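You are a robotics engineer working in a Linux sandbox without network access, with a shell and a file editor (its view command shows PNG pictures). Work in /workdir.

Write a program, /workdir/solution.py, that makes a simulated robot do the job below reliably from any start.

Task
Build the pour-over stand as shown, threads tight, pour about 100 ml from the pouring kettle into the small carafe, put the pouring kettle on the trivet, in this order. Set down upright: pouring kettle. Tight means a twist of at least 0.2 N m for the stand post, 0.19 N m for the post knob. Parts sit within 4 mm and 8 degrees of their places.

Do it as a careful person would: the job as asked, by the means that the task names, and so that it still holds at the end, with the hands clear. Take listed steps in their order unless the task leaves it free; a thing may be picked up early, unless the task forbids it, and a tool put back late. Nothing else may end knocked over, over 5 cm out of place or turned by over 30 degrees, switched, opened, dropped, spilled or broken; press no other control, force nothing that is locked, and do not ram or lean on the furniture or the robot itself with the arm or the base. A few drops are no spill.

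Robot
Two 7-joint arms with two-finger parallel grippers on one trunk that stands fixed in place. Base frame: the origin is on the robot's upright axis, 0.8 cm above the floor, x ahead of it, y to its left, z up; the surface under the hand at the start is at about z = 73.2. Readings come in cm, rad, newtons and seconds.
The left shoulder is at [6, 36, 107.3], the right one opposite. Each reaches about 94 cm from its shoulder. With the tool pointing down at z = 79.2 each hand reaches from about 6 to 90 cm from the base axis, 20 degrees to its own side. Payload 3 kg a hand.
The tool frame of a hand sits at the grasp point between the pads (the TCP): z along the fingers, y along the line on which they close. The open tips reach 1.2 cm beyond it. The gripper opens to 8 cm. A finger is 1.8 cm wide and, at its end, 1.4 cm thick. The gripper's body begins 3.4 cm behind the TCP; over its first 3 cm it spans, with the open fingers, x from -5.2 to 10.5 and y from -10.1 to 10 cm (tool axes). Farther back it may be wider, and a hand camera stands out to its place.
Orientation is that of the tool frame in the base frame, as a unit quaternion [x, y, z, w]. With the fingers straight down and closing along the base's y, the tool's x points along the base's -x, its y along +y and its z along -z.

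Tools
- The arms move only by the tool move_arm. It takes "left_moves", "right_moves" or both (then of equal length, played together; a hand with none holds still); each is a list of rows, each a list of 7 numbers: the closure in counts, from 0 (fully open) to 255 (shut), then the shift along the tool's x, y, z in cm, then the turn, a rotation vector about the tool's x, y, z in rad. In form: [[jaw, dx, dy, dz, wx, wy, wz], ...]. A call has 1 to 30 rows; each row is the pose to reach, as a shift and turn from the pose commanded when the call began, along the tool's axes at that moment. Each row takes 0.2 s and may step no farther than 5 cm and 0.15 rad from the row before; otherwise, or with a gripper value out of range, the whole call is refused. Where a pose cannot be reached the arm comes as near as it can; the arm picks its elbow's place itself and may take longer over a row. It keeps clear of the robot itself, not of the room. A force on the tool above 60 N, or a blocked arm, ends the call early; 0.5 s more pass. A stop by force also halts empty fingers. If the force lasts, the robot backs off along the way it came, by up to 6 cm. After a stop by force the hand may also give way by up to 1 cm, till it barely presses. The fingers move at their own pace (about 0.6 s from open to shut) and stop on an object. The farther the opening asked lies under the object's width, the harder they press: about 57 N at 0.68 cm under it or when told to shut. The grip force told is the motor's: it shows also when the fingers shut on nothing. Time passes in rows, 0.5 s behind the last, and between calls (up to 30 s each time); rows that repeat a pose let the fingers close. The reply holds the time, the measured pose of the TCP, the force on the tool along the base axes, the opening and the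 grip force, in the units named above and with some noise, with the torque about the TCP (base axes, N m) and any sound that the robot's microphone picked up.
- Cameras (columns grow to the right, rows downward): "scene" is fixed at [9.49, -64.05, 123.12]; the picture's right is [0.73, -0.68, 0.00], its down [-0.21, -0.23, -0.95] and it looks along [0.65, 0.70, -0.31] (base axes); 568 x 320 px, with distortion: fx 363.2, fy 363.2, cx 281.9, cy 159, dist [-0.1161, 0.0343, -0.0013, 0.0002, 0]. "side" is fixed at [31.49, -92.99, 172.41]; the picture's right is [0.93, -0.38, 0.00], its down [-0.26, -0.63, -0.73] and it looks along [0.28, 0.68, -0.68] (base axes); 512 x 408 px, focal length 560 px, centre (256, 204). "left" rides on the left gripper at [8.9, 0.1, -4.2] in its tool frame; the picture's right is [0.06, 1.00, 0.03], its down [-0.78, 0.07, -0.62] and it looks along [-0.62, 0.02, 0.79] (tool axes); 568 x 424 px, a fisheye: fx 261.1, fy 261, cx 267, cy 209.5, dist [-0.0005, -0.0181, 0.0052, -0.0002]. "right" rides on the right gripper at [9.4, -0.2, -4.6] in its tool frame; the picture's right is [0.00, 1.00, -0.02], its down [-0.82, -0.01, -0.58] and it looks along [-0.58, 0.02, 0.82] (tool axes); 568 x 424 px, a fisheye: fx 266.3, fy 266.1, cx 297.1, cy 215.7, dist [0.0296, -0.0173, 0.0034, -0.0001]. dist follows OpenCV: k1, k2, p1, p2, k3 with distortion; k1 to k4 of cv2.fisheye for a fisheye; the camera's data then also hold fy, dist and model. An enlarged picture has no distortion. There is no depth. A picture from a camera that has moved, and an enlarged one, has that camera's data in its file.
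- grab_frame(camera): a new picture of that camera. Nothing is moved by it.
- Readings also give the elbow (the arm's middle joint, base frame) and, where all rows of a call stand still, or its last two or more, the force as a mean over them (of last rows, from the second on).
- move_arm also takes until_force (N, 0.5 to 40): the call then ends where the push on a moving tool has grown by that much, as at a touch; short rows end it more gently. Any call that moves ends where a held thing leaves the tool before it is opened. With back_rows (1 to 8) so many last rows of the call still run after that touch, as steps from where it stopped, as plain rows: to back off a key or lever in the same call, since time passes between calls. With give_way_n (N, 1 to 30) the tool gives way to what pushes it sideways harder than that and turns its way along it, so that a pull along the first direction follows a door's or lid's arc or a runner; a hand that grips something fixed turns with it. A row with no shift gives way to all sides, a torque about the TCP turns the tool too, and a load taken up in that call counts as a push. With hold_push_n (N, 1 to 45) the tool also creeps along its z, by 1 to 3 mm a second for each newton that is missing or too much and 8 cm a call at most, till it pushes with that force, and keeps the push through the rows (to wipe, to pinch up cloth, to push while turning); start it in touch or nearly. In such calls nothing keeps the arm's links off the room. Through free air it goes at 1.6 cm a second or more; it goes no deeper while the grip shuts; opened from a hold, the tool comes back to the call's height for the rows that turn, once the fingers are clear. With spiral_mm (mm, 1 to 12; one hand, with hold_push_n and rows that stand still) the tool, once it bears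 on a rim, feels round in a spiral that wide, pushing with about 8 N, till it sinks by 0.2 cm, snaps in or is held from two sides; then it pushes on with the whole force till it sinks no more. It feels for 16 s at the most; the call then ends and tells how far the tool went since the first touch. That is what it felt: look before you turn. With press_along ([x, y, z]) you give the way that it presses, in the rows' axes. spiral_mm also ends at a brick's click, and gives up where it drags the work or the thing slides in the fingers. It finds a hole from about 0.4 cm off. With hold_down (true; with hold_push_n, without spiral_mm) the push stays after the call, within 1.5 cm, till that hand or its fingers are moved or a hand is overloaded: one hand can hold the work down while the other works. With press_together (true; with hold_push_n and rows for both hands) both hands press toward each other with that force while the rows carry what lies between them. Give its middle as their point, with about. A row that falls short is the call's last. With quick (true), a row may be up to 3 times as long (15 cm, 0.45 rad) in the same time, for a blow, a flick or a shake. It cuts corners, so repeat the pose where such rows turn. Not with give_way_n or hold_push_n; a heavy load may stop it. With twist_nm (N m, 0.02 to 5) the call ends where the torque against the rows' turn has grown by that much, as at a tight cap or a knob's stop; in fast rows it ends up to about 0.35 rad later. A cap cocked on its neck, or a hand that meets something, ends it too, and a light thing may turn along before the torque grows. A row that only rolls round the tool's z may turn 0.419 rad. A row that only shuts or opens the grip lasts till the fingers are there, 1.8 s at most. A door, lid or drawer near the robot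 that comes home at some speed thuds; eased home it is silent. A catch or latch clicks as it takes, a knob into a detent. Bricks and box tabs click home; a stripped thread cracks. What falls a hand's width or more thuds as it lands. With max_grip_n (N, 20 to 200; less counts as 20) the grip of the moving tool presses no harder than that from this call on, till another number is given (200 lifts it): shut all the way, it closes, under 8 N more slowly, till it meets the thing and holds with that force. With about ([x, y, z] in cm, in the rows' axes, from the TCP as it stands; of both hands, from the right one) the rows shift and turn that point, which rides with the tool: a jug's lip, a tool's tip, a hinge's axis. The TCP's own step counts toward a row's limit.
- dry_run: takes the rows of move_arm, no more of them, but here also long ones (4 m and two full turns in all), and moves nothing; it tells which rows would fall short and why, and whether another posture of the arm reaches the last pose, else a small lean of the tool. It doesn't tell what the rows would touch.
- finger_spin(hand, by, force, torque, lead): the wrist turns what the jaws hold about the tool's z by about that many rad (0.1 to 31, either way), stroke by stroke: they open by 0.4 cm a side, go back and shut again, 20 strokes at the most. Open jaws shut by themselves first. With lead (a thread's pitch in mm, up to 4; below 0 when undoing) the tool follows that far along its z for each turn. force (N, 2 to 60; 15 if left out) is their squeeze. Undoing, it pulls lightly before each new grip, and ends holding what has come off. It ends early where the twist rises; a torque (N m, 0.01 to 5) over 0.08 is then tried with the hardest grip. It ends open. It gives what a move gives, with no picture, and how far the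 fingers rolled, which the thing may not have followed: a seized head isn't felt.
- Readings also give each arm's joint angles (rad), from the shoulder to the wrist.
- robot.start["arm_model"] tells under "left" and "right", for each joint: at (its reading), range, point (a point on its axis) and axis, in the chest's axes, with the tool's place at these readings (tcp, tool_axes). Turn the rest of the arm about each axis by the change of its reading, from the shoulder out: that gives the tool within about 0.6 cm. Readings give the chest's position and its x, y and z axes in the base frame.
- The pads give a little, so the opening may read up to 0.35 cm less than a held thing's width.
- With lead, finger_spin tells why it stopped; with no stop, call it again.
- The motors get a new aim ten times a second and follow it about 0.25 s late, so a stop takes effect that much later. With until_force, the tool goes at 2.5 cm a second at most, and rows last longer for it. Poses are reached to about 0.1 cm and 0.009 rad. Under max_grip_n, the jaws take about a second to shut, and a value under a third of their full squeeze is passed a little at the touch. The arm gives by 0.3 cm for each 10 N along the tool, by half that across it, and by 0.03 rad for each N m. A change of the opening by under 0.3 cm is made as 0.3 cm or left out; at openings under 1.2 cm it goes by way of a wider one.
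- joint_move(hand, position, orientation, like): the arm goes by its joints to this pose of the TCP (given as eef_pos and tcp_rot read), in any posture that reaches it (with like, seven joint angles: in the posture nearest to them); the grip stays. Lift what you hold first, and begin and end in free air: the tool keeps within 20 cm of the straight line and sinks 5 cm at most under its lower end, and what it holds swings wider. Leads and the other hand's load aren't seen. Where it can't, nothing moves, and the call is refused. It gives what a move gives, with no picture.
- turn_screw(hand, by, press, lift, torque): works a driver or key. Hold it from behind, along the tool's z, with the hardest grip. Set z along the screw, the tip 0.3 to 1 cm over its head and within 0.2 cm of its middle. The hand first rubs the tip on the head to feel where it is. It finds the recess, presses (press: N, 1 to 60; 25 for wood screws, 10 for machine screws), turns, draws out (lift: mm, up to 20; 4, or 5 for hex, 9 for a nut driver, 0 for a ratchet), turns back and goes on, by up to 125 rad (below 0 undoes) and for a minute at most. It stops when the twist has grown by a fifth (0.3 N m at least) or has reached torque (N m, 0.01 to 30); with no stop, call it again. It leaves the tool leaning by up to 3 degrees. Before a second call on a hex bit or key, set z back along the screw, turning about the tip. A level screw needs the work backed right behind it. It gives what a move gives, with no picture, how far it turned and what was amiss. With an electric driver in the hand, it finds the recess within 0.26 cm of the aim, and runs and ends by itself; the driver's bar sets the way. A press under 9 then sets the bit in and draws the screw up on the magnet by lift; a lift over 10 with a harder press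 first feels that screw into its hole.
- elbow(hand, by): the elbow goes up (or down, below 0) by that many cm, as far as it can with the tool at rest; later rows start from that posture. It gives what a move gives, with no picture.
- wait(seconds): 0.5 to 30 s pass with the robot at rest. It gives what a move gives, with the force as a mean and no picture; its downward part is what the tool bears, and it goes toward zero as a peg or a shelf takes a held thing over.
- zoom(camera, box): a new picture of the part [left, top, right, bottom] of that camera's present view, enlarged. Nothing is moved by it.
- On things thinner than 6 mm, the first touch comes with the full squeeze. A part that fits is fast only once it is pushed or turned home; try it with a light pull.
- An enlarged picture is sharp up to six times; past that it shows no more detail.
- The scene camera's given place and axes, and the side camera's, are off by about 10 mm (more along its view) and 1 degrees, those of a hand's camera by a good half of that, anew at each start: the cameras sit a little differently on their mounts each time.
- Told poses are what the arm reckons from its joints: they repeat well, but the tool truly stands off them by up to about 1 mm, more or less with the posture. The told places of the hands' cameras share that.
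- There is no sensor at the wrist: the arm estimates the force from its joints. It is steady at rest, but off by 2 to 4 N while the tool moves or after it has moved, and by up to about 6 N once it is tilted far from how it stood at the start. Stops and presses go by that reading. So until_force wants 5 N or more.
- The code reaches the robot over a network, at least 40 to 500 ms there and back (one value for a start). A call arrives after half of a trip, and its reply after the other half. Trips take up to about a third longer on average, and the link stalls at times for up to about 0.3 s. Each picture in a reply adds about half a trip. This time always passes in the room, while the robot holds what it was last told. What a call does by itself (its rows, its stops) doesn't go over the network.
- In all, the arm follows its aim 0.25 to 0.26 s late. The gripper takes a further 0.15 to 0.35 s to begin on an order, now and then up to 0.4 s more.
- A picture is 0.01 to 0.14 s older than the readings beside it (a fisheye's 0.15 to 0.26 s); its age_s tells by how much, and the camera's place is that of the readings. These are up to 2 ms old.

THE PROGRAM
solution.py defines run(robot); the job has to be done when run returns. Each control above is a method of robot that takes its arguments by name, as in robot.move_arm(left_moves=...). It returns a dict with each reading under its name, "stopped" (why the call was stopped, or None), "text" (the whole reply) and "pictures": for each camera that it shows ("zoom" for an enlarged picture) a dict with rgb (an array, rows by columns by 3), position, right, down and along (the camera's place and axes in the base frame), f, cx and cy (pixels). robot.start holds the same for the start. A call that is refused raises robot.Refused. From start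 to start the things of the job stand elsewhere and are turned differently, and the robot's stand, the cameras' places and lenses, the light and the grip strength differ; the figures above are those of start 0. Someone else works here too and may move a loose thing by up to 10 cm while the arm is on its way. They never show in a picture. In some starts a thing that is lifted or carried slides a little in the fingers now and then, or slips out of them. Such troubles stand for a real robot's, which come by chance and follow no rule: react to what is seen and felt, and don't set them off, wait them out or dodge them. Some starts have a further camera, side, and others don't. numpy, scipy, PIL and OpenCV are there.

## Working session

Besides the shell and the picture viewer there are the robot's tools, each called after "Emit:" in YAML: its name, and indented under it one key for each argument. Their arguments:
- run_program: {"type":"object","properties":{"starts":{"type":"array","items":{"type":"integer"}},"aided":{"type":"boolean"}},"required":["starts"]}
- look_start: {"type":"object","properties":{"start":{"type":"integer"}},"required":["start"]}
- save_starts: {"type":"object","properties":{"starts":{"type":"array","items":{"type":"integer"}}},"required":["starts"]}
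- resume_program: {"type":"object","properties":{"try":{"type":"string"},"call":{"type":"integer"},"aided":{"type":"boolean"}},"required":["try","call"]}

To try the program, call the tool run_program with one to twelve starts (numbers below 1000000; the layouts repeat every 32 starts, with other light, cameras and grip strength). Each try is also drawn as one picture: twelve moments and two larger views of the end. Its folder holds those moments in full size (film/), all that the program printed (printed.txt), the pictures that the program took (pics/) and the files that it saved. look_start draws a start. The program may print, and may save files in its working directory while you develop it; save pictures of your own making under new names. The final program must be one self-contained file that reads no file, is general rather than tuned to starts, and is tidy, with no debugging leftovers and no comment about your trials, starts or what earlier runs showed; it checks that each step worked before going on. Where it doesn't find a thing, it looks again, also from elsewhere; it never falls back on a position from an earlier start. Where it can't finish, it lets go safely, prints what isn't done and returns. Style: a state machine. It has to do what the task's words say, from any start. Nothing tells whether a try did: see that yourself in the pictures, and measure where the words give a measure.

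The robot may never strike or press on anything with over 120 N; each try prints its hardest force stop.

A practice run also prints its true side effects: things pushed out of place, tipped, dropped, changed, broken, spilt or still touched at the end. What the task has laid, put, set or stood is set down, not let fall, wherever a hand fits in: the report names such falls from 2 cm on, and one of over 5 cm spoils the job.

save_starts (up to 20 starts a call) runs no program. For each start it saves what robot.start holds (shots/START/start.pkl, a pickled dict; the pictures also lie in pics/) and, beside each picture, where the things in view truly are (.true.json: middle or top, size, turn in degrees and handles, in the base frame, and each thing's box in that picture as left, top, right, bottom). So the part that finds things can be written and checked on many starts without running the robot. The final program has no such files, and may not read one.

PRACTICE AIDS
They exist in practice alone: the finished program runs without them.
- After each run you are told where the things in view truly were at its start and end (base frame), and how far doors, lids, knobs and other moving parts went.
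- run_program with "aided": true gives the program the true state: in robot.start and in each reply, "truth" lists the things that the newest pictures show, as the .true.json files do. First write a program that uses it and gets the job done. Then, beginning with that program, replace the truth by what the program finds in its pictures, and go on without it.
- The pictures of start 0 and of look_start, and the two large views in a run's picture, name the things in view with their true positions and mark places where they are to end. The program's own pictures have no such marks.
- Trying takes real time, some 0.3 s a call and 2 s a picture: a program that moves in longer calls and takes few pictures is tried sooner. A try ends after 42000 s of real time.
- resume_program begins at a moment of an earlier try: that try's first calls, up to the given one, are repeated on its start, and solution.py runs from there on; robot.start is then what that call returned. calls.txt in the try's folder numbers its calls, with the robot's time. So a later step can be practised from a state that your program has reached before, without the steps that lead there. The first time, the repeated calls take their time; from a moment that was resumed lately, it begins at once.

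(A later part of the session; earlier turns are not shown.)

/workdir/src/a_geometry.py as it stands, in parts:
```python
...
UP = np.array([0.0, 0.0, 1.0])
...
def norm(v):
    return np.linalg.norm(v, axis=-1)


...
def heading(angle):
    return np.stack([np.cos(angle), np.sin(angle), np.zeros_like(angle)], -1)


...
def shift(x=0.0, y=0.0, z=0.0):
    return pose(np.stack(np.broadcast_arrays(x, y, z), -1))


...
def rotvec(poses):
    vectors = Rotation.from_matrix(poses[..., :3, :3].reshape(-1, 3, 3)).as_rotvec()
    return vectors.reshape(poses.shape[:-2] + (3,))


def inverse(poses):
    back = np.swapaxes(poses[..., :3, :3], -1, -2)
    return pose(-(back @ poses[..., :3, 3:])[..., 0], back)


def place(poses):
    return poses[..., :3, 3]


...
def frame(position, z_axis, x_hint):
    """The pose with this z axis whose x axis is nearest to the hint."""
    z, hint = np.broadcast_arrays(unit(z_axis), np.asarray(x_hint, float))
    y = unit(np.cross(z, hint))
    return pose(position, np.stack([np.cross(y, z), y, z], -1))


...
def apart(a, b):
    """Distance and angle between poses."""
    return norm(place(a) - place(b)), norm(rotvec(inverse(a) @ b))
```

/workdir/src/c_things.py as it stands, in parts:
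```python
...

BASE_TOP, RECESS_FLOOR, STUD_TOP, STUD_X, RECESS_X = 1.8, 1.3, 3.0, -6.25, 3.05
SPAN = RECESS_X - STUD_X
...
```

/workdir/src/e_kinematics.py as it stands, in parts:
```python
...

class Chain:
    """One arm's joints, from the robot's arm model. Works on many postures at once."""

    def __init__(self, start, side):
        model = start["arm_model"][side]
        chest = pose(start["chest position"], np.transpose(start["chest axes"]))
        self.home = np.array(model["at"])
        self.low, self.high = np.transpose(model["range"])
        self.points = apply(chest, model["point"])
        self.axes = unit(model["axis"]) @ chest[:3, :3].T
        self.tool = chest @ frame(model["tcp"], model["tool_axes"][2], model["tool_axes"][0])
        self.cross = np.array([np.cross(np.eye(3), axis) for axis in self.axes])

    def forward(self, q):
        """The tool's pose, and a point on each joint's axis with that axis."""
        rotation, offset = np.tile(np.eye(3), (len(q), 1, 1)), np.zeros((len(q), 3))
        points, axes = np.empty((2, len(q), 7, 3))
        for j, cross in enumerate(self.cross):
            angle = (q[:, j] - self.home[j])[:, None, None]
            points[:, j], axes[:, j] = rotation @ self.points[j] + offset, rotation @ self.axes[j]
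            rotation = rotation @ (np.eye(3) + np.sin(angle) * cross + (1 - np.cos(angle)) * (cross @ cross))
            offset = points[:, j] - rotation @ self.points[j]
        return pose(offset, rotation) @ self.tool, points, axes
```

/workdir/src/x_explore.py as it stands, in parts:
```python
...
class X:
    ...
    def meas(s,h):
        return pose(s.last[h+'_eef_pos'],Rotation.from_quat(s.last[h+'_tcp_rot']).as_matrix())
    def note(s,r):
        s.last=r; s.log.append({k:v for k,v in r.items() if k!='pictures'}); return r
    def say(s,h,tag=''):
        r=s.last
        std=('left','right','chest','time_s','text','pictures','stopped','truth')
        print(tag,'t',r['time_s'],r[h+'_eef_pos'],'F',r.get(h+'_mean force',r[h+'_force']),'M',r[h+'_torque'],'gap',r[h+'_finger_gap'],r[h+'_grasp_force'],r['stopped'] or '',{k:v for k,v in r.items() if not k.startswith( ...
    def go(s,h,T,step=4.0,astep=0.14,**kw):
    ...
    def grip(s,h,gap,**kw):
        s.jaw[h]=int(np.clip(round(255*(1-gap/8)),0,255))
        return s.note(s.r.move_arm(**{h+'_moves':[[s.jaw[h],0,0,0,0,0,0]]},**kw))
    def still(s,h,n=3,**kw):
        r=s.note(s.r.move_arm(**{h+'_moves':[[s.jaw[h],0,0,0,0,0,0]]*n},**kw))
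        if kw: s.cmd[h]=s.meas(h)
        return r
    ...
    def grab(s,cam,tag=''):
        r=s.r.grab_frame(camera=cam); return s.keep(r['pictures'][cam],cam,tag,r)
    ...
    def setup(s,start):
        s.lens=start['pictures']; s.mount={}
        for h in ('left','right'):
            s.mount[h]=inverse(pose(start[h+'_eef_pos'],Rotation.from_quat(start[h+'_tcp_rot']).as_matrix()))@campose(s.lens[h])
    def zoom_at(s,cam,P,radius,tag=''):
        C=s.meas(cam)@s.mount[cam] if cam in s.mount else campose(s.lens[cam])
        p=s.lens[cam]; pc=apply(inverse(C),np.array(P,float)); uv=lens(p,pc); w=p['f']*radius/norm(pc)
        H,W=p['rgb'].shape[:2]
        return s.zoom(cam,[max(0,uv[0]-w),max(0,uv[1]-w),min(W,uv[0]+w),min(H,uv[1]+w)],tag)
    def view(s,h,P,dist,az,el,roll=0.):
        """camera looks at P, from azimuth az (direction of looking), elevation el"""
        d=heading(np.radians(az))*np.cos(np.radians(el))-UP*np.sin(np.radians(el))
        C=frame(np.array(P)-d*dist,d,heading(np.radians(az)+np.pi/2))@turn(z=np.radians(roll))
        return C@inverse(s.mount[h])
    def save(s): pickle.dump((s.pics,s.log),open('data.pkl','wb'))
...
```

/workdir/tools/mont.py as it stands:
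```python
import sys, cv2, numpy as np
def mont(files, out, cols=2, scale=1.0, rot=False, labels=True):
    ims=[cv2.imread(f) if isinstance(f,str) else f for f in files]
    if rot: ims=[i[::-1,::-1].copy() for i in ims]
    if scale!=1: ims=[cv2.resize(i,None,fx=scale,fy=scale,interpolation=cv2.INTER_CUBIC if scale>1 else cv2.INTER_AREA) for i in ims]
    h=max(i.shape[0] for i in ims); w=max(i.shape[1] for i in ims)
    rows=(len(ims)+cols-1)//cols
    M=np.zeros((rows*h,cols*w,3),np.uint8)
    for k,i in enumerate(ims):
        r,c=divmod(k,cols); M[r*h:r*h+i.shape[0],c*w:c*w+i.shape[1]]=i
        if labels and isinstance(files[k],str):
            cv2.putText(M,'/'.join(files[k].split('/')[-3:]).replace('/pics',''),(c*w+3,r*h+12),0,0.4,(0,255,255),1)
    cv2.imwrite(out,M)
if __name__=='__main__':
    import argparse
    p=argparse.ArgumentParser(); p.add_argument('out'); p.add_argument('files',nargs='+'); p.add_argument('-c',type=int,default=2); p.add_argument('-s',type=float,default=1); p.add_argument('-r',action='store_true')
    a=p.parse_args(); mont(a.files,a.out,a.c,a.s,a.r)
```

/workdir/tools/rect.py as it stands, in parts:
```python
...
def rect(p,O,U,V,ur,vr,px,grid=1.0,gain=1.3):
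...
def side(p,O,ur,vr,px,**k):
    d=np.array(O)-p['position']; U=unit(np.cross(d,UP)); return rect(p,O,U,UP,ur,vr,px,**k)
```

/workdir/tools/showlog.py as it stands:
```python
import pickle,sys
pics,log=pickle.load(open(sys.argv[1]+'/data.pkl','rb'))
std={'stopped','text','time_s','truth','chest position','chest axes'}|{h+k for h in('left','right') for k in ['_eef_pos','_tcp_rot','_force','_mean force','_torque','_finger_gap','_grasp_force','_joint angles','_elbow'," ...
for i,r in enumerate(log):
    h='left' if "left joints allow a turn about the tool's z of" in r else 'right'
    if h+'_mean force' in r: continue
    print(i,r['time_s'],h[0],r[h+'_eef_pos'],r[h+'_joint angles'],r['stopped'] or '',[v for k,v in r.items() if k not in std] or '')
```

```bash
cd /workdir
cat > solution.py <<'EOF'
import sys; sys.path.insert(0,'/workdir/src')
from x_explore import *
H=lambda d:heading(np.radians(float(d)))
def down(p,cam=180): return frame(p,-UP,H(cam))
def run(robot):
    x=X(robot); x.setup(robot.start); h='left'
    try:
        x.go('right',x.view('right',[71,22,85],45,80,25))
        x.go(h,down([62,25,100])); T={t['name']:t for t in x.grab(h)['truth'] if 'centre' in t}
        z=T['cork pad']['foot_top_z'][0]; P=lambda n,dz=0:np.r_[T[n]['centre'][:2],z+dz]
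        by=T['stand base']['yaw']; stud=P('stand base')-6.25*H(by); rec=P('stand base')+3.05*H(by); print(T['stand base'],z)
        def obs(p,r=5): x.zoom_at('right',p,r)
        def tr(n): print([ (t['centre'],t['yaw'],t['tilt'],t['foot_top_z']) for t in x.pics[-1]['truth'] if t['name'] in (n,'stand base')])
        def pick(G,gap=8,back=8):
            x.grip(h,gap); x.go(h,shift(z=10)@G@shift(z=-back)); x.go(h,G@shift(z=-back)); x.go(h,G,step=2); x.still(h); x.say(h,'at'); x.grip(h,0); x.say(h,'grip'); x.go(h,shift(z=3)@G,step=1); x.still(h); x.say(h,'lifted')
        # cork
        G=down(P('cork pad',1.85)); pick(G); x.go(h,down(rec+UP*6)); x.go(h,down(rec+UP*4)); obs(rec+UP*2)
        x.go(h,down(rec+UP*2.5),step=.15,until_force=6); x.say(h,'cork down'); obs(rec+UP*2); x.grip(h,7.5); x.go(h,shift(z=20)@x.cmd[h]); obs(rec+UP*2); tr('cork pad')
        # carafe
        G=down(P('small carafe',9.7)); pick(G); x.go(h,shift(z=6)@G); x.go(h,down(rec+UP*15.7)); x.go(h,down(rec+UP*13)); x.zoom_at(h,rec+UP*6,8)
        x.go(h,down(rec+UP*11),step=.15,until_force=6); x.say(h,'carafe down'); obs(rec+UP*8,9); x.grip(h,8); x.go(h,shift(z=12)@x.cmd[h]); obs(rec+UP*8,9); tr('small carafe')
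        # post
        t=T['stand post']; ax=H(t['yaw'])*np.sin(np.radians(t['tilt']))+UP*np.cos(np.radians(t['tilt']))
        O=frame(np.array(t['centre'])-8.95*ax,ax,-UP)   # x down
        a=np.radians(40); rel=frame([-0.3,0,9],[np.cos(a),0,-np.sin(a)],[0,0,-1])
        G=O@rel; S=frame(stud,UP,H(-20))@rel
        print(robot.dry_run(left_moves=[[0]+list(np.r_[place(inverse(x.cmd[h])@q),rotvec(inverse(x.cmd[h])@q)]) for q in (shift(z=18)@G,G,shift(z=18)@G,shift(z=12)@S,shift(z=2)@S)])['text'])
        pick(G,5); x.go(h,shift(z=18)@G); x.go(h,shift(x=-14,z=15)@S); x.go(h,shift(z=12)@S); x.go(h,shift(z=3.4)@S); x.still(h); x.say(h,'over stud'); obs(stud+UP*3,3); x.zoom_at(h,stud+UP*4,5); tr('stand post')
        x.go(h,shift(z=1.5)@S,step=.15,until_force=6); x.say(h,'post down'); obs(stud+UP*3,3); tr('stand post')
        x.still(h,3,hold_push_n=10,spiral_mm=4,press_along=list(-S[2,:3])); x.say(h,'spiral'); print(x.last['text'].split('\n')[-1]); obs(stud+UP*3,3); tr('stand post')
    finally: x.save()
EOF
```

```text
(no output)
```

Emit:
run_program:
  starts: [10]
  aided: true

```text
start 10: the program ran to its end; ended at 100 s after 57 calls; force stops 3, the hardest at 189 N; side effects: po base is still touched; picture: runs/006_start10/film.png
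truly, at the start (base frame, cm): cork pad middle [54.7, 26.9, 74.7], turned -76.0 degrees; small carafe middle [76.6, 37.3, 80.2], turned -38.0 degrees; brass arm middle [58.3, 14.7, 75.0], turned -75.0 degrees; cone dripper middle [71.3, 48.0, 77.6], turned -47.0 degrees; stand post middle [51.6, 42.5, 75.4], turned 131.0 degrees; post knob middle [69.7, 35.9, 75.0], turned -145.0 degrees; pouring kettle middle [72.8, -8.3, 79.1], turned -158.0 degrees; trivet top [64.6, 0.1, 74.8], turned -168.0 degrees; trivet middle [64.6, 0.1, 74.4], turned -78.0 degrees
truly, at the end (base frame, cm): cork pad middle [74.1, 14.6, 76.1], turned -77.0 degrees; small carafe middle [74.1, 14.8, 82.7], turned -37.0 degrees; brass arm middle [58.3, 14.7, 75.0], turned -75.0 degrees; cone dripper middle [71.3, 48.0, 77.6], turned -47.0 degrees; stand post middle [51.6, 42.5, 75.4], turned 131.0 degrees; post knob middle [69.7, 35.9, 75.0], turned -145.0 degrees; pouring kettle middle [72.8, -8.3, 79.1], turned -158.0 degrees; trivet top [64.6, 0.1, 74.8], turned -168.0 degrees; stand base middle [73.0, 17.6, 75.5], turned -70.0 degrees; trivet middle [64.6, 0.1, 74.4], turned -78.0 degrees; pour-over stand leaflet middle [103.6, 17.5, 87.3], turned -71.0 degrees; sample box inner wall middle [80.6, -21.6, 74.2], turned to -0.0 degrees (shut 90.0, open 0.0); sample box wall top middle [81.3, -24.4, 74.2], turned to -0.0 degrees (shut 90.0, open 0.0); sample box right front ear middle [71.5, -30.0, 74.2], turned to -0.0 degrees (shut 90.0, open 0.0); sample box front wall middle [82.0, -27.3, 74.2], turned to -0.0 degrees (shut 90.0, open 0.0); sample box left front ear middle [92.5, -24.9, 74.2], turned to -0.0 degrees (shut 90.0, open 0.0)
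truly, parts that move: sample box inner wall turns from 90 (shut) to 0 (open) degrees: -0 at the start, -0 to -0 on the way, -0 at the end; sample box wall top turns from 90 (shut) to 0 (open) degrees: -0 at the start, -0 to -0 on the way, -0 at the end; sample box right front ear turns from 90 (shut) to 0 (open) degrees: -0 at the start, -0 to -0 on the way, -0 at the end; sample box front wall turns from 90 (shut) to 0 (open) degrees: -0 at the start, -0 to -0 on the way, -0 at the end; sample box left front ear turns from 90 (shut) to 0 (open) degrees: -0 at the start, -0 to -0 on the way, -0 at the end; sample box right side turns from 90 (shut) to 0 (open) degrees: -0 at the start, -0 to -0 on the way, -0 at the end
, -0.47, -0.14] M [0.07, 0.06, -0.16] gap 5.78 49.3  
cork down t 21.8 [74.2, 14.67, 77.62] F [0.5, -1.4, 2.8] M [-0.15, 0.07, 0.02] gap 5.78 50.2 stopped in row 6 (left hand): the force on the tool changed by as much as was asked; the commanded pose now lies on the row's line, as far along as the tool got 
[([74.2, 14.5, 76.1], -78.0, 0, [75.4, 76.8]), ([73.1, 17.6, 75.5], -70.0, 0, [74.0, 77.0])]
at t 33.1 [76.48, 37.43, 83.65] F [-0.29, -0.37, 0.41] M [-0.02, -0.13, 0.01] gap 7.98 0.1  
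grip t 35.2 [76.49, 37.42, 83.66] F [0.39, -0.23, 1.32] M [-0.1, -0.14, 0.06] gap 4.48 48.4  
lifted t 37.9 [76.47, 37.42, 86.62] F [1.12, 0.29, -3.58] M [-0.09, 0.1, -0.16] gap 4.48 48.1  
carafe down t 44.9 [74.06, 14.8, 86.14] F [0.7, -0.6, -0.5] M [-0.11, -0.03, 0.08] gap 4.48 49.0 stopped in row 9 (left hand): the force on the tool changed by as much as was asked; the commanded pose now lies on the row's line, as far along as the tool got 
[([74.2, 14.8, 82.7], -38.0, 0, [76.5, 88.8]), ([73.1, 17.6, 75.5], -70.0, 0, [74.0, 77.0])]
every row is in reach
at t 58.3 [48.66, 46.98, 88.53] F [-3.68, 1.13, 1.15] M [-0.19, -0.46, 0.17] gap 4.98 0.0  {'stops so far': '2, the hardest at 189 N'}
grip t 59.9 [48.67, 46.98, 88.52] F [-1.76, 1.4, 1.4] M [-0.07, -0.35, -0.08] gap 0.0 34.0  {'stops so far': '2, the hardest at 189 N'}
lifted t 63.0 [49.2, 47.12, 87.83] F [-3.09, 1.62, 2.43] M [0.03, -0.41, -0.09] gap 0.0 0.2  {'stops so far': '3, the hardest at 189 N'}
off left (np.float64(0.265394081000272), np.float64(0.03178291810143869)) stops so far: 3, the hardest at 189 N
off left (np.float64(0.37653432576699897), np.float64(0.01140105725557791)) stops so far: 3, the hardest at 189 N
over stud t 74.0 [70.77, 23.7, 86.6] F [-2.42, 2.52, -1.03] M [-0.22, -0.42, -0.13] gap 0.0 0.0  {'stops so far': '3, the hardest at 189 N'}
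[([51.6, 42.5, 75.4], 131.0, 93, [73.0, 77.8]), ([73.1, 17.6, 75.5], -70.0, 0, [74.0, 77.0])]
post down t 78.5 [70.62, 23.63, 84.34] F [-1.6, 3.1, -0.4] M [-0.28, -0.37, -0.01] gap 0.0 0.0  {'stops so far': '3, the hardest at 189 N'}
[([51.6, 42.5, 75.4], 131.0, 93, [73.0, 77.8]), ([73.1, 17.6, 75.5], -70.0, 0, [74.0, 77.0])]
spiral t 99.5 [71.46, 23.27, 78.06] F [-0.87, 2.14, 6.03] M [-0.21, -0.11, -0.16] gap 0.02 0.5  {'the left tool went since the first touch': [0.73, -0.32, -0.47], 'stops so far': '3, the hardest at 189 N'}
stops so far: 3, the hardest at 189 N
[([51.6, 42.5, 75.4], 131.0, 93, [73.0, 77.8]), ([73.0, 17.6, 75.5], -70.0, 0, [74.0, 77.0])]
```

```bash
cd /workdir; sed -n 30,42p runs/006_start10/calls.txt; ls runs/006_start10/film; python3 tools/mont.py tmp/a.png runs/006_start10/film/0{6,7}*.png -c 2
```

```text
30 41.9 s move_arm
31 42.1 s zoom
32 44.9 s move_arm
33 45.1 s zoom
34 46.8 s move_arm
35 48.3 s move_arm
36 48.5 s zoom
37 48.9 s dry_run
38 50.2 s move_arm
39 54.4 s move_arm
40 55.6 s move_arm
41 57.0 s move_arm
42 58.3 s move_arm
00_0s.png
01_5s.png
02_17s.png
03_22s.png
04_27s.png
05_39s.png
06_45s.png
07_56s.png
08_62s.png
09_69s.png
10_100s.png
11_100s.png
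```

View /workdir/tmp/a.png

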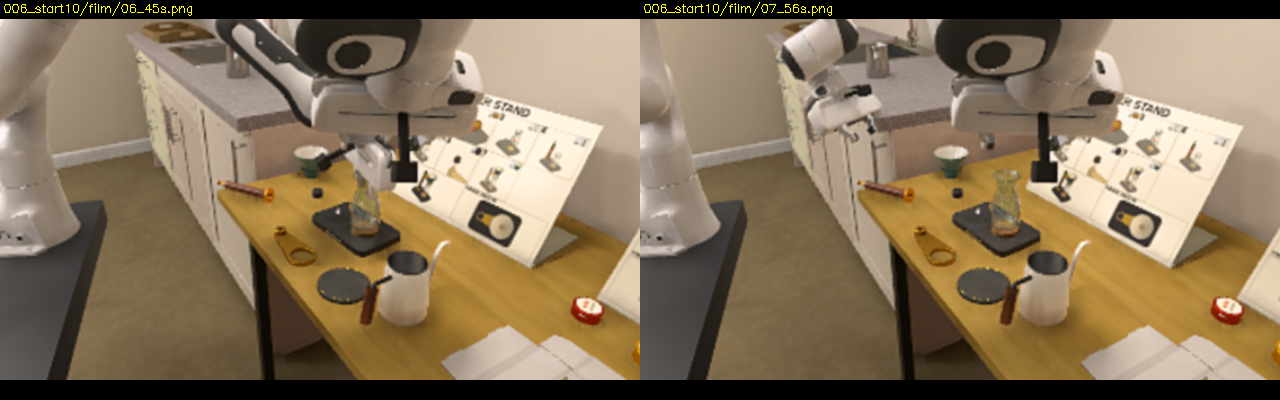

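```bash
cd /workdir; sed -i 's/= 1.8, 1.3, 3.0, -6.25, 3.05/= 1.8, 1.4, 3.0, -6.25, 3.05/' src/c_things.py
cat > tmp/t2.py <<'EOF'
import sys; sys.path.insert(0,'/workdir/tools')
from rect import *; from mont import mont
p1=pickle.load(open('runs/004_start0/data.pkl','rb'))[0]
p2=pickle.load(open('runs/005_start0/data.pkl','rb'))[0]
for ps in (p1+p2,pickle.load(open('runs/006_start10/data.pkl','rb'))[0]):
  print([t for p in ps for t in p['truth'] if 'leaflet' in t['name']][:1], {t['name'] for p in ps for t in p['truth']})
st=pickle.load(open('shots/0/start.pkl','rb'))['pictures']
for k in st: st[k]['cam']=k
z=73.2
X_,Y_=[0,-1,0],[1,0,0]
ims=[rect(st['left'],[0,0,z],X_,Y_,(-55,35),(40,130),6.5,grid=5),rect(st['left'],[0,0,z+16],X_,Y_,(-55,35),(40,130),6.5,grid=5),rect(st['right'],[0,0,z+16],X_,Y_,(-55,35),(40,130),6.5,grid=5),
 rect(st['right'],[0,32,z],[1,0,0],UP,(40,130),(-20,70),6.5,grid=5),rect(st['scene'],[0,32,z],[1,0,0],UP,(40,130),(-20,70),6.5,grid=5),rect(st['right'],[0,0,z],X_,Y_,(0,90),(40,130),6.5,grid=5)]
mont(ims,'tmp/a.png',3)
EOF
python3 tmp/t2.py
```

```text
[{'name': 'pour-over stand leaflet', 'centre': [104.6, -12.8, 86.4], 'size': [42.0, 19.3, 26.5], 'yaw': -93.0, 'tilt': 0, 'foot_top_z': [73.2, 99.7]}] {'stand post', 'sample box inner wall', 'small carafe', 'cone dripper', 'sample box right front ear', 'sample tin', 'cork pad', 'brass arm', 'post knob', 'trivet', 'sample box right side', 'sample box left front ear', 'pour-over stand leaflet', 'sample box front wall', 'sample box wall top', 'stand base', 'sample box left side', 'pouring kettle', 'sample box'}
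[{'name': 'pour-over stand leaflet', 'centre': [103.6, 17.5, 87.3], 'size': [42.0, 19.3, 26.5], 'yaw': -71.0, 'tilt': 0, 'foot_top_z': [74.0, 100.6]}] {'cork pad', 'stand post', 'sample box inner wall', 'small carafe', 'cone dripper', 'sample box right side', 'brass arm', 'post knob', 'stand base', 'sample box right front ear', 'pour-over stand leaflet', 'trivet', 'sample box front wall', 'pouring kettle', 'sample box wall top', 'sample box left front ear'}
```

View /workdir/tmp/a.png

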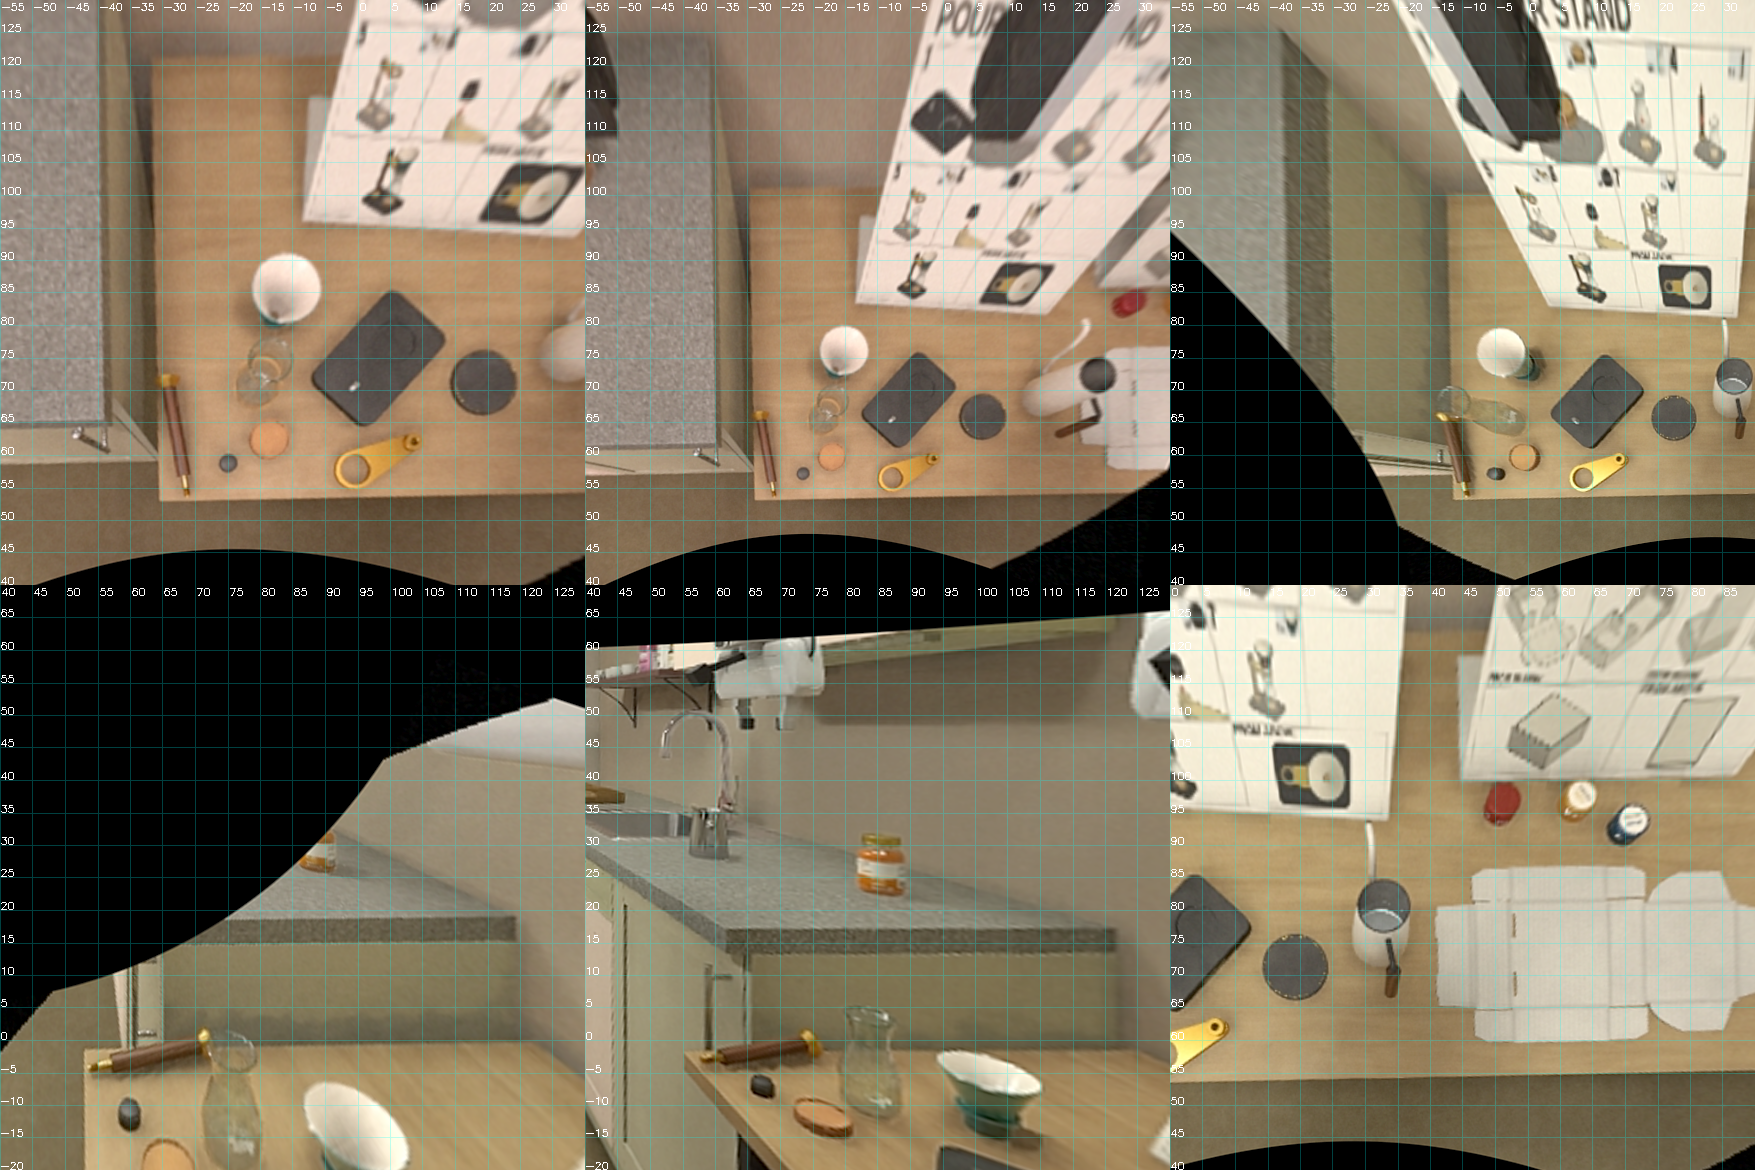

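```bash
cd /workdir
cat > src/x_head.py <<'EOF'
from x_explore import *
H=lambda d:heading(np.radians(float(d)))
def down(p,cam=180): return frame(p,-UP,H(cam))
class E(X):
    def __init__(s,robot,start,h='left'):
        super().__init__(robot); s.setup(pickle.load(open(f'/workdir/shots/{start}/start.pkl','rb'))); s.h=h; s.T={}
    def truth(s,cam='scene'):
        s.T.update({t['name']:t for t in s.grab(cam)['truth'] if 'centre' in t}); return s.T
    def obs(s,p,r=5,*names,cam=None):
        q=s.zoom_at(cam or ('right' if s.h=='left' else 'left'),p,r); s.T.update({t['name']:t for t in q['truth'] if 'centre' in t})
        if names: print('   ',[(n,s.T[n]['centre'],s.T[n]['yaw'],s.T[n]['tilt'],s.T[n]['foot_top_z']) for n in names if n in s.T])
    def ok(s):
        if any('stops so far' in k or 'out of reach' in k for k in s.last): s.say(s.h,'ABORT'); raise SystemError(s.last['text'][-300:])
    def to(s,T,**k): s.go(s.h,T,**k); s.ok()
    def pick(s,G,gap=8,back=6,up=10,**k):
        h=s.h; s.grip(h,gap); s.to(shift(z=up)@G@shift(z=-back)); s.to(G@shift(z=-back),step=1.5); s.to(G,step=1); s.still(h); s.say(h,'at'); s.grip(h,0,**k); s.say(h,'grip'); s.to(shift(z=3)@G,step=1); s.still(h); s.say(h,'lifted')
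    def dry(s,*Ts):
        C=inverse(s.cmd[s.h]); t=s.r.dry_run(**{s.h+'_moves':[[0]+list(np.r_[place(C@q),rotvec(C@q)]) for q in Ts]})['text']; print('dry',t); return t.startswith('every')
EOF
cat > solution.py <<'EOF'
import sys; sys.path.insert(0,'/workdir/src')
from x_head import *
def run(robot):
    x=E(robot,10); h='left'; z=74.0
    try:
        T=x.truth(); stud=np.array([73.05,17.6,z])-6.25*H(-70)
        t=T['stand post']; ax=H(t['yaw'])*np.sin(np.radians(t['tilt']))+UP*np.cos(np.radians(t['tilt']))
        O=frame(np.array(t['centre'])-8.95*ax,ax,-UP+0.45*H(41))
        rel=frame([-0.2,0,6],[1,0,0],[0,0,1]); G=shift(z=0.5)@O@rel; rel=inverse(O)@G; spot=np.array([55,27,z])
        for az in (-45,-20,0,-70,45):
            S=frame(spot,UP,H(az))@rel
            if x.dry(shift(z=25)@G,G,shift(z=25)@G,shift(z=25)@S,S): break
        else: return
        x.pick(G,3.4,up=20); x.to(shift(z=25)@G,step=2); x.to(shift(z=25)@S); x.to(shift(z=1.5)@S,step=1.5); x.obs(spot+UP*8,11,'stand post',cam='scene'); print(x.last['left_joint angles'])
        x.to(shift(z=-1)@S,step=.15,until_force=6); x.say(h,'post down'); x.grip(h,5); x.to(x.cmd[h]@shift(z=-6),step=1); x.obs(spot+UP*8,11,'stand post',cam='scene'); x.to(shift(z=25)@x.cmd[h])
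        p=np.r_[x.T['stand post']['centre'][:2],z]; x.to(down(p+UP*32)); x.pick(down(p+UP*14.9),5,up=2); x.to(down(p+UP*20)); x.to(down(stud+UP*20)); x.obs(stud+UP*3,3,'stand post','stand base',cam='scene'); x.zoom_at(h,stud+UP*4,4)
        x.to(down(stud+UP*18.3),step=1); x.to(down(stud+UP*16.5),step=.1,until_force=6); x.say(h,'on stud'); x.obs(stud+UP*3,3,'stand post','stand base',cam='scene')
        x.still(h,3,hold_push_n=10,spiral_mm=3); x.say(h,'spiral'); x.obs(stud+UP*3,3,'stand post','stand base',cam='scene')
        for i in range(3):
            x.note(robot.finger_spin(hand=h,by=25,force=30,torque=0.3,lead=1.5)); x.say(h,'spin'); x.obs(stud+UP*3,3,'stand post','stand base',cam='scene')
            if x.last['stopped']: break
    finally: x.save()
EOF
```

```text
(no output)
```

Emit:
resume_program:
  try: "006_start10"
  call: 35
  aided: true

```text
start 10: the program crashed; ended at 72 s after 13 calls; force stops 0; side effects: po post is still touched; picture: runs/007_start10/film.png
truly, at the start (base frame, cm): cork pad middle [54.7, 26.9, 74.7], turned -76.0 degrees; small carafe middle [76.6, 37.3, 80.2], turned -38.0 degrees; brass arm middle [58.3, 14.7, 75.0], turned -75.0 degrees; cone dripper middle [71.3, 48.0, 77.6], turned -47.0 degrees; stand post middle [51.6, 42.5, 75.4], turned 131.0 degrees; post knob middle [69.7, 35.9, 75.0], turned -145.0 degrees; pouring kettle middle [72.8, -8.3, 79.1], turned -158.0 degrees; trivet top [64.6, 0.1, 74.8], turned -168.0 degrees; trivet middle [64.6, 0.1, 74.4], turned -78.0 degrees
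truly, at the end (base frame, cm): cork pad middle [74.2, 14.6, 76.1], turned -78.0 degrees; small carafe middle [74.2, 14.8, 82.7], turned -38.0 degrees; brass arm middle [58.3, 14.7, 75.0], turned -75.0 degrees; cone dripper middle [71.3, 48.0, 77.6], turned -47.0 degrees; stand post middle [55.3, 35.8, 105.0], turned -155.0 degrees; post knob middle [69.7, 35.9, 75.0], turned -145.0 degrees; pouring kettle middle [72.8, -8.3, 79.1], turned -158.0 degrees; trivet top [64.6, 0.1, 74.8], turned -168.0 degrees; trivet middle [64.6, 0.1, 74.4], turned -78.0 degrees; sample box inner wall middle [80.6, -21.6, 74.2], turned to -0.0 degrees (shut 90.0, open 0.0); stand base middle [73.1, 17.6, 75.5], turned -70.0 degrees; sample box wall top middle [81.3, -24.4, 74.2], turned to -0.0 degrees (shut 90.0, open 0.0); sample box right front ear middle [71.5, -30.0, 74.2], turned to -0.0 degrees (shut 90.0, open 0.0); sample box front wall middle [82.0, -27.3, 74.2], turned to -0.0 degrees (shut 90.0, open 0.0); sample box left front ear middle [92.5, -24.9, 74.2], turned to -0.0 degrees (shut 90.0, open 0.0); sample box right side middle [73.9, -39.9, 74.2], turned to -0.0 degrees (shut 90.0, open 0.0)
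truly, parts that move: sample box inner wall turns from 90 (shut) to 0 (open) degrees: -0 at the start, -0 to -0 on the way, -0 at the end; sample box wall top turns from 90 (shut) to 0 (open) degrees: -0 at the start, -0 to -0 on the way, -0 at the end; sample box right front ear turns from 90 (shut) to 0 (open) degrees: -0 at the start, -0 to -0 on the way, -0 at the end; sample box front wall turns from 90 (shut) to 0 (open) degrees: -0 at the start, -0 to -0 on the way, -0 at the end; sample box left front ear turns from 90 (shut) to 0 (open) degrees: -0 at the start, -0 to -0 on the way, -0 at the end; sample box right side turns from 90 (shut) to 0 (open) degrees: -0 at the start, -0 to -0 on the way, -0 at the end
dry every row is in reach
at t 59.6 [53.4, 40.2, 76.48] F [-1.68, -0.3, 9.3] M [-0.12, 0.26, 0.0] gap 3.34 0.1  
grip t 61.0 [53.49, 40.3, 76.38] F [-2.34, 0.06, 6.92] M [-0.43, -0.33, 0.06] gap 2.07 49.7  
lifted t 63.8 [53.52, 40.29, 79.22] F [0.18, 2.23, -1.62] M [-0.17, -0.15, 0.06] gap 2.07 50.1  
off left (np.float64(6.331727911574408), np.float64(1.2863825138304619)) chest axes: [[1.0, 0.0, 0.0], [0.0, 1.0, -0.0002], [0.0, 0.0002, 1.0]]
ABORT t 71.5 [54.08, 33.4, 103.24] F [-3.7, 5.2, -1.9] M [-0.1, -0.45, -0.41] gap 2.07 49.8  
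Traceback (most recent call last):
  File "solution.py", line 14, in run
    x.pick(G,3.4,up=20); x.to(shift(z=25)@G,step=2); x.to(shift(z=25)@S); x.to(shift(z=1.5)@S,step=1.5); x.obs(spot+UP*8,11,'stand post',cam='scene'); print(x.last['left_joint angles'])
                                                     ~~~~^^^^^^^^^^^^^^^
  File "/workdir/src/x_head.py", line 14, in to
    def to(s,T,**k): s.go(s.h,T,**k); s.ok()
                                      ~~~~^^
  File "/workdir/src/x_head.py", line 13, in ok
    if any('stops so far' in k or 'out of reach' in k for k in s.last): s.say(s.h,'ABORT'); raise SystemError(s.last['text'][-300:])
                                                                                            ^^^^^^^^^^^^^^^^^^^^^^^^^^^^^^^^^^^^^^^^
SystemError: right_grasp_force: 0.1
right_joint angles: [0.197, 0.267, 0.143, 1.861, 0.635, 0.866, -1.405]
right_elbow: [21.7, -31.71, 135.61]
left joints allow a turn about the tool's z of: [3.84, -2.793]
chest position: [0.01, 0.04, 107.29]
chest axes: [[1.0, 0.0, 0.0], [0.0, 1.0, -0.0002], [0.0, 0.0002, 1.0]]
```

```bash
cd /workdir; python3 tools/showlog.py runs/007_start10 | tail -3; tail -4 runs/007_start10/calls.txt
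```

```text
8 66.7 l [53.48, 40.25, 101.18] [-0.042, -0.251, -0.038, 2.628, -0.517, 0.445, -0.492]  
9 70.4 l [54.1, 33.42, 103.19] [0.716, -0.386, -0.684, 2.738, -2.857, 0.675, 0.476]  ['row 12 (row 12: joint 5 at its end (1 is at the shoulder); short by 0.5 cm and 0.105 rad)']
10 71.5 l [54.08, 33.4, 103.24] [0.953, -0.506, -0.956, 2.751, -2.857, 0.71, 0.295]  ['row 1 (row 1: joint 5 at its end (1 is at the shoulder); short by 0.5 cm and 0.105 rad)']
45 63.8 s move_arm
46 66.7 s move_arm
47 70.4 s move_arm
48 71.5 s move_arm
```

```bash
cd /workdir; cat >> src/e_kinematics.py <<'EOF'

    def step(self, q, goals, damping=1e-4, drift=None):
        """The least joint motion toward the goals (as the robot's own solver takes it), and the error before it."""
        tools, points, axes = self.forward(q)
        error = np.concatenate([(place(goals) - place(tools)) / 100, rotvec(goals @ inverse(tools))], -1)[..., None]
        across = np.concatenate([np.cross(axes, place(tools)[:, None] - points) / 100, axes], -1)
        jacobian = np.swapaxes(across, 1, 2)
        drift = np.zeros(q.shape + (1,)) if drift is None else drift[..., None]
        change = across @ np.linalg.solve(jacobian @ across + damping * np.eye(6), error - jacobian @ drift) + drift
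        return change[..., 0], norm(error[:, :3, 0]) * 100 + norm(error[:, 3:, 0]) * 10

    def slack(self, q):
        """How far each posture is from a joint's end or from a stretched arm."""
        return np.minimum(np.minimum(q - self.low, self.high - q).min(-1), q[..., 3] - STRETCHED)

    def solve(self, goals, seeds, rounds=40):
        """Postures for the goals that keep off the joints' ends, and which of them arrive."""
        q = np.array(np.broadcast_to(seeds, (len(goals), 7)))
        low, high = self.low + 0.02, self.high - 0.02
        low[3] = STRETCHED
        for i in range(rounds):
            drift = np.maximum(self.low + 0.6 - q, 0) - np.maximum(q - self.high + 0.6, 0)
            drift[:, 2] -= 0.15 * np.sin(q[:, 2]) * np.sin(q[:, 1]) ** 2
            settling = i >= rounds - 8
            change, miss = self.step(q, goals, 1e-4 if settling else 2e-3, None if settling else 0.5 * drift)
            q = np.clip(q + change * np.minimum(1, 0.5 / (norm(change)[:, None] + 1e-9)), low, high)
        return q, miss < 0.05
EOF
sed -i 's/^class Chain:/STRETCHED = 0.48\n\n\nclass Chain:/' src/e_kinematics.py
cat >> src/x_head.py <<'EOF'
    def jm(s,T,start=10):
        from e_kinematics import Chain
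        c=Chain(pickle.load(open(f'/workdir/shots/{start}/start.pkl','rb')),s.h); q0=np.array(s.last[s.h+'_joint angles'])
        q,ok=c.solve(np.tile(T,(60,1,1)),np.random.default_rng(0).uniform(c.low,c.high,(60,7))*[.4,.5,.5,1,1,1,1])
        sc=np.minimum(c.slack(q),0.5)*10-norm(q-q0)*0.3+0.05*c.forward(q)[1][:,3,2]-100*~ok; q=q[np.argmax(sc)]; t=s.last['time_s']
        s.note(s.r.joint_move(hand=s.h,position=list(place(T)),orientation=list(Rotation.from_matrix(T[:3,:3]).as_quat()),like=list(q))); s.cmd[s.h]=T
        print('jm',np.round(q0,2),np.round(q,2),s.last[s.h+'_joint angles'],s.last['time_s']-t,np.round(apart(T,s.meas(s.h)),3))
EOF
cat > solution.py <<'EOF'
import sys; sys.path.insert(0,'/workdir/src')
from x_head import *
def run(robot):
    x=E(robot,10); h='left'; z=74.0
    try:
        T=x.truth(); stud=np.array([73.05,17.6,z])-6.25*H(-70)
        t=T['stand post']; print(t); ax=H(t['yaw'])*np.sin(np.radians(t['tilt']))+UP*np.cos(np.radians(t['tilt']))
        O=frame(np.array(t['centre'])-8.95*ax,ax,x.cmd[h][:3,2])
        rel=inverse(O)@x.cmd[h]; spot=np.array([55,27,z]); S=frame(spot,UP,H(-60))@rel
        x.jm(shift(z=20)@S); x.to(shift(z=1.5)@S,step=1.5); x.obs(spot+UP*8,11,'stand post',cam='scene'); print(x.last['left_joint angles'])
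        x.to(shift(z=-1)@S,step=.15,until_force=6); x.say(h,'post down'); x.grip(h,5); x.to(x.cmd[h]@shift(z=-6),step=1); x.obs(spot+UP*8,11,'stand post',cam='scene'); x.to(shift(z=25)@x.cmd[h])
        p=np.r_[x.T['stand post']['centre'][:2],z]; x.jm(down(p+UP*32)); x.pick(down(p+UP*14.9),5,up=2); x.to(down(p+UP*20)); x.to(down(stud+UP*20)); x.obs(stud+UP*3,3,'stand post','stand base',cam='scene'); x.zoom_at(h,stud+UP*4,4)
        x.to(down(stud+UP*18.3),step=1); x.to(down(stud+UP*16.5),step=.1,until_force=6); x.say(h,'on stud'); x.obs(stud+UP*3,3,'stand post','stand base',cam='scene')
        x.still(h,3,hold_push_n=10,spiral_mm=3); x.say(h,'spiral'); x.obs(stud+UP*3,3,'stand post','stand base',cam='scene')
        for i in range(3):
            x.note(robot.finger_spin(hand=h,by=25,force=30,torque=0.3,lead=1.5)); x.say(h,'spin'); x.obs(stud+UP*3,3,'stand post','stand base',cam='scene')
            if x.last['stopped']: break
    finally: x.save()
EOF
```

```text
(no output)
```

Emit:
resume_program:
  try: "007_start10"
  call: 46
  aided: true

```text
start 10: the program crashed; ended at 77 s after 3 calls; force stops 0; side effects: po post is still touched; picture: runs/008_start10/film.png
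truly, at the start (base frame, cm): cork pad middle [54.7, 26.9, 74.7], turned -76.0 degrees; small carafe middle [76.6, 37.3, 80.2], turned -38.0 degrees; brass arm middle [58.3, 14.7, 75.0], turned -75.0 degrees; cone dripper middle [71.3, 48.0, 77.6], turned -47.0 degrees; stand post middle [51.6, 42.5, 75.4], turned 131.0 degrees; post knob middle [69.7, 35.9, 75.0], turned -145.0 degrees; pouring kettle middle [72.8, -8.3, 79.1], turned -158.0 degrees; trivet top [64.6, 0.1, 74.8], turned -168.0 degrees; trivet middle [64.6, 0.1, 74.4], turned -78.0 degrees
truly, at the end (base frame, cm): cork pad middle [74.2, 14.6, 76.1], turned -78.0 degrees; small carafe middle [74.2, 14.8, 82.7], turned -38.0 degrees; brass arm middle [58.3, 14.7, 75.0], turned -75.0 degrees; cone dripper middle [71.3, 48.0, 77.6], turned -47.0 degrees; stand post middle [55.0, 26.9, 88.4], turned 134.0 degrees; post knob middle [69.7, 35.9, 75.0], turned -145.0 degrees; pouring kettle middle [72.8, -8.3, 79.1], turned -158.0 degrees; trivet top [64.6, 0.1, 74.8], turned -168.0 degrees; stand base middle [73.1, 17.6, 75.5], turned -70.0 degrees; trivet middle [64.6, 0.1, 74.4], turned -78.0 degrees; sample box inner wall middle [80.6, -21.6, 74.2], turned to -0.0 degrees (shut 90.0, open 0.0); sample box wall top middle [81.3, -24.4, 74.2], turned to -0.0 degrees (shut 90.0, open 0.0); sample box right front ear middle [71.5, -30.0, 74.2], turned to -0.0 degrees (shut 90.0, open 0.0); sample box front wall middle [82.0, -27.3, 74.2], turned to -0.0 degrees (shut 90.0, open 0.0); sample box left front ear middle [92.5, -24.9, 74.2], turned to -0.0 degrees (shut 90.0, open 0.0); sample box right side middle [73.9, -39.9, 74.2], turned to -0.0 degrees (shut 90.0, open 0.0)
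truly, parts that move: sample box inner wall turns from 90 (shut) to 0 (open) degrees: -0 at the start, -0 to -0 on the way, -0 at the end; sample box wall top turns from 90 (shut) to 0 (open) degrees: -0 at the start, -0 to -0 on the way, -0 at the end; sample box right front ear turns from 90 (shut) to 0 (open) degrees: -0 at the start, -0 to -0 on the way, -0 at the end; sample box front wall turns from 90 (shut) to 0 (open) degrees: -0 at the start, -0 to -0 on the way, -0 at the end; sample box left front ear turns from 90 (shut) to 0 (open) degrees: -0 at the start, -0 to -0 on the way, -0 at the end; sample box right side turns from 90 (shut) to 0 (open) degrees: -0 at the start, -0 to -0 on the way, -0 at the end
{'name': 'stand post', 'centre': [51.9, 42.7, 100.3], 'size': [3.8, 3.8, 17.9], 'yaw': 68.0, 'tilt': 93, 'foot_top_z': [97.7, 102.9]}
jm [-0.04 -0.25 -0.04  2.63 -0.52  0.44 -0.49] [-1.11  0.4   0.85  2.59  1.8   1.62  1.26] [-1.079, 0.391, 0.824, 2.588, 1.805, 1.63, 1.264] 7.099999999999994 [0.064 0.004]
ABORT t 76.9 [52.57, 25.77, 86.65] F [-4.6, 8.3, -0.1] M [0.28, 0.14, 0.02] gap 2.07 50.0 stopped in row 12 (left hand): the arm was blocked; the commanded pose is now the measured one {'the left forearm leant on something, up to 58 N': '', 'stops so far': 1}
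Traceback (most recent call last):
  File "solution.py", line 10, in run
    x.jm(shift(z=20)@S); x.to(shift(z=1.5)@S,step=1.5); x.obs(spot+UP*8,11,'stand post',cam='scene'); print(x.last['left_joint angles'])
                         ~~~~^^^^^^^^^^^^^^^^^^^^^^^^^
  File "/workdir/src/x_head.py", line 14, in to
    def to(s,T,**k): s.go(s.h,T,**k); s.ok()
                                      ~~~~^^
  File "/workdir/src/x_head.py", line 13, in ok
    if any('stops so far' in k or 'out of reach' in k for k in s.last): s.say(s.h,'ABORT'); raise SystemError(s.last['text'][-300:])
                                                                                            ^^^^^^^^^^^^^^^^^^^^^^^^^^^^^^^^^^^^^^^^
SystemError: n about the tool's z of: [4.538, -1.047]
the left forearm leant on something, up to 58 N
chest position: [-0.0, 0.01, 107.29]
chest axes: [[1.0, 0.0, 0.0], [0.0, 1.0, 0.0], [0.0, 0.0, 1.0]]
stops so far: 1
stopped in row 12 (left hand): the arm was blocked; the commanded pose is now the measured one
```

```bash
cd /workdir; sed -i "s/ax=H(t\['yaw'\])/ax=H(131)/; s/H(-60))@rel/H(-20))@rel/" solution.py
```

```text
(no output)
```

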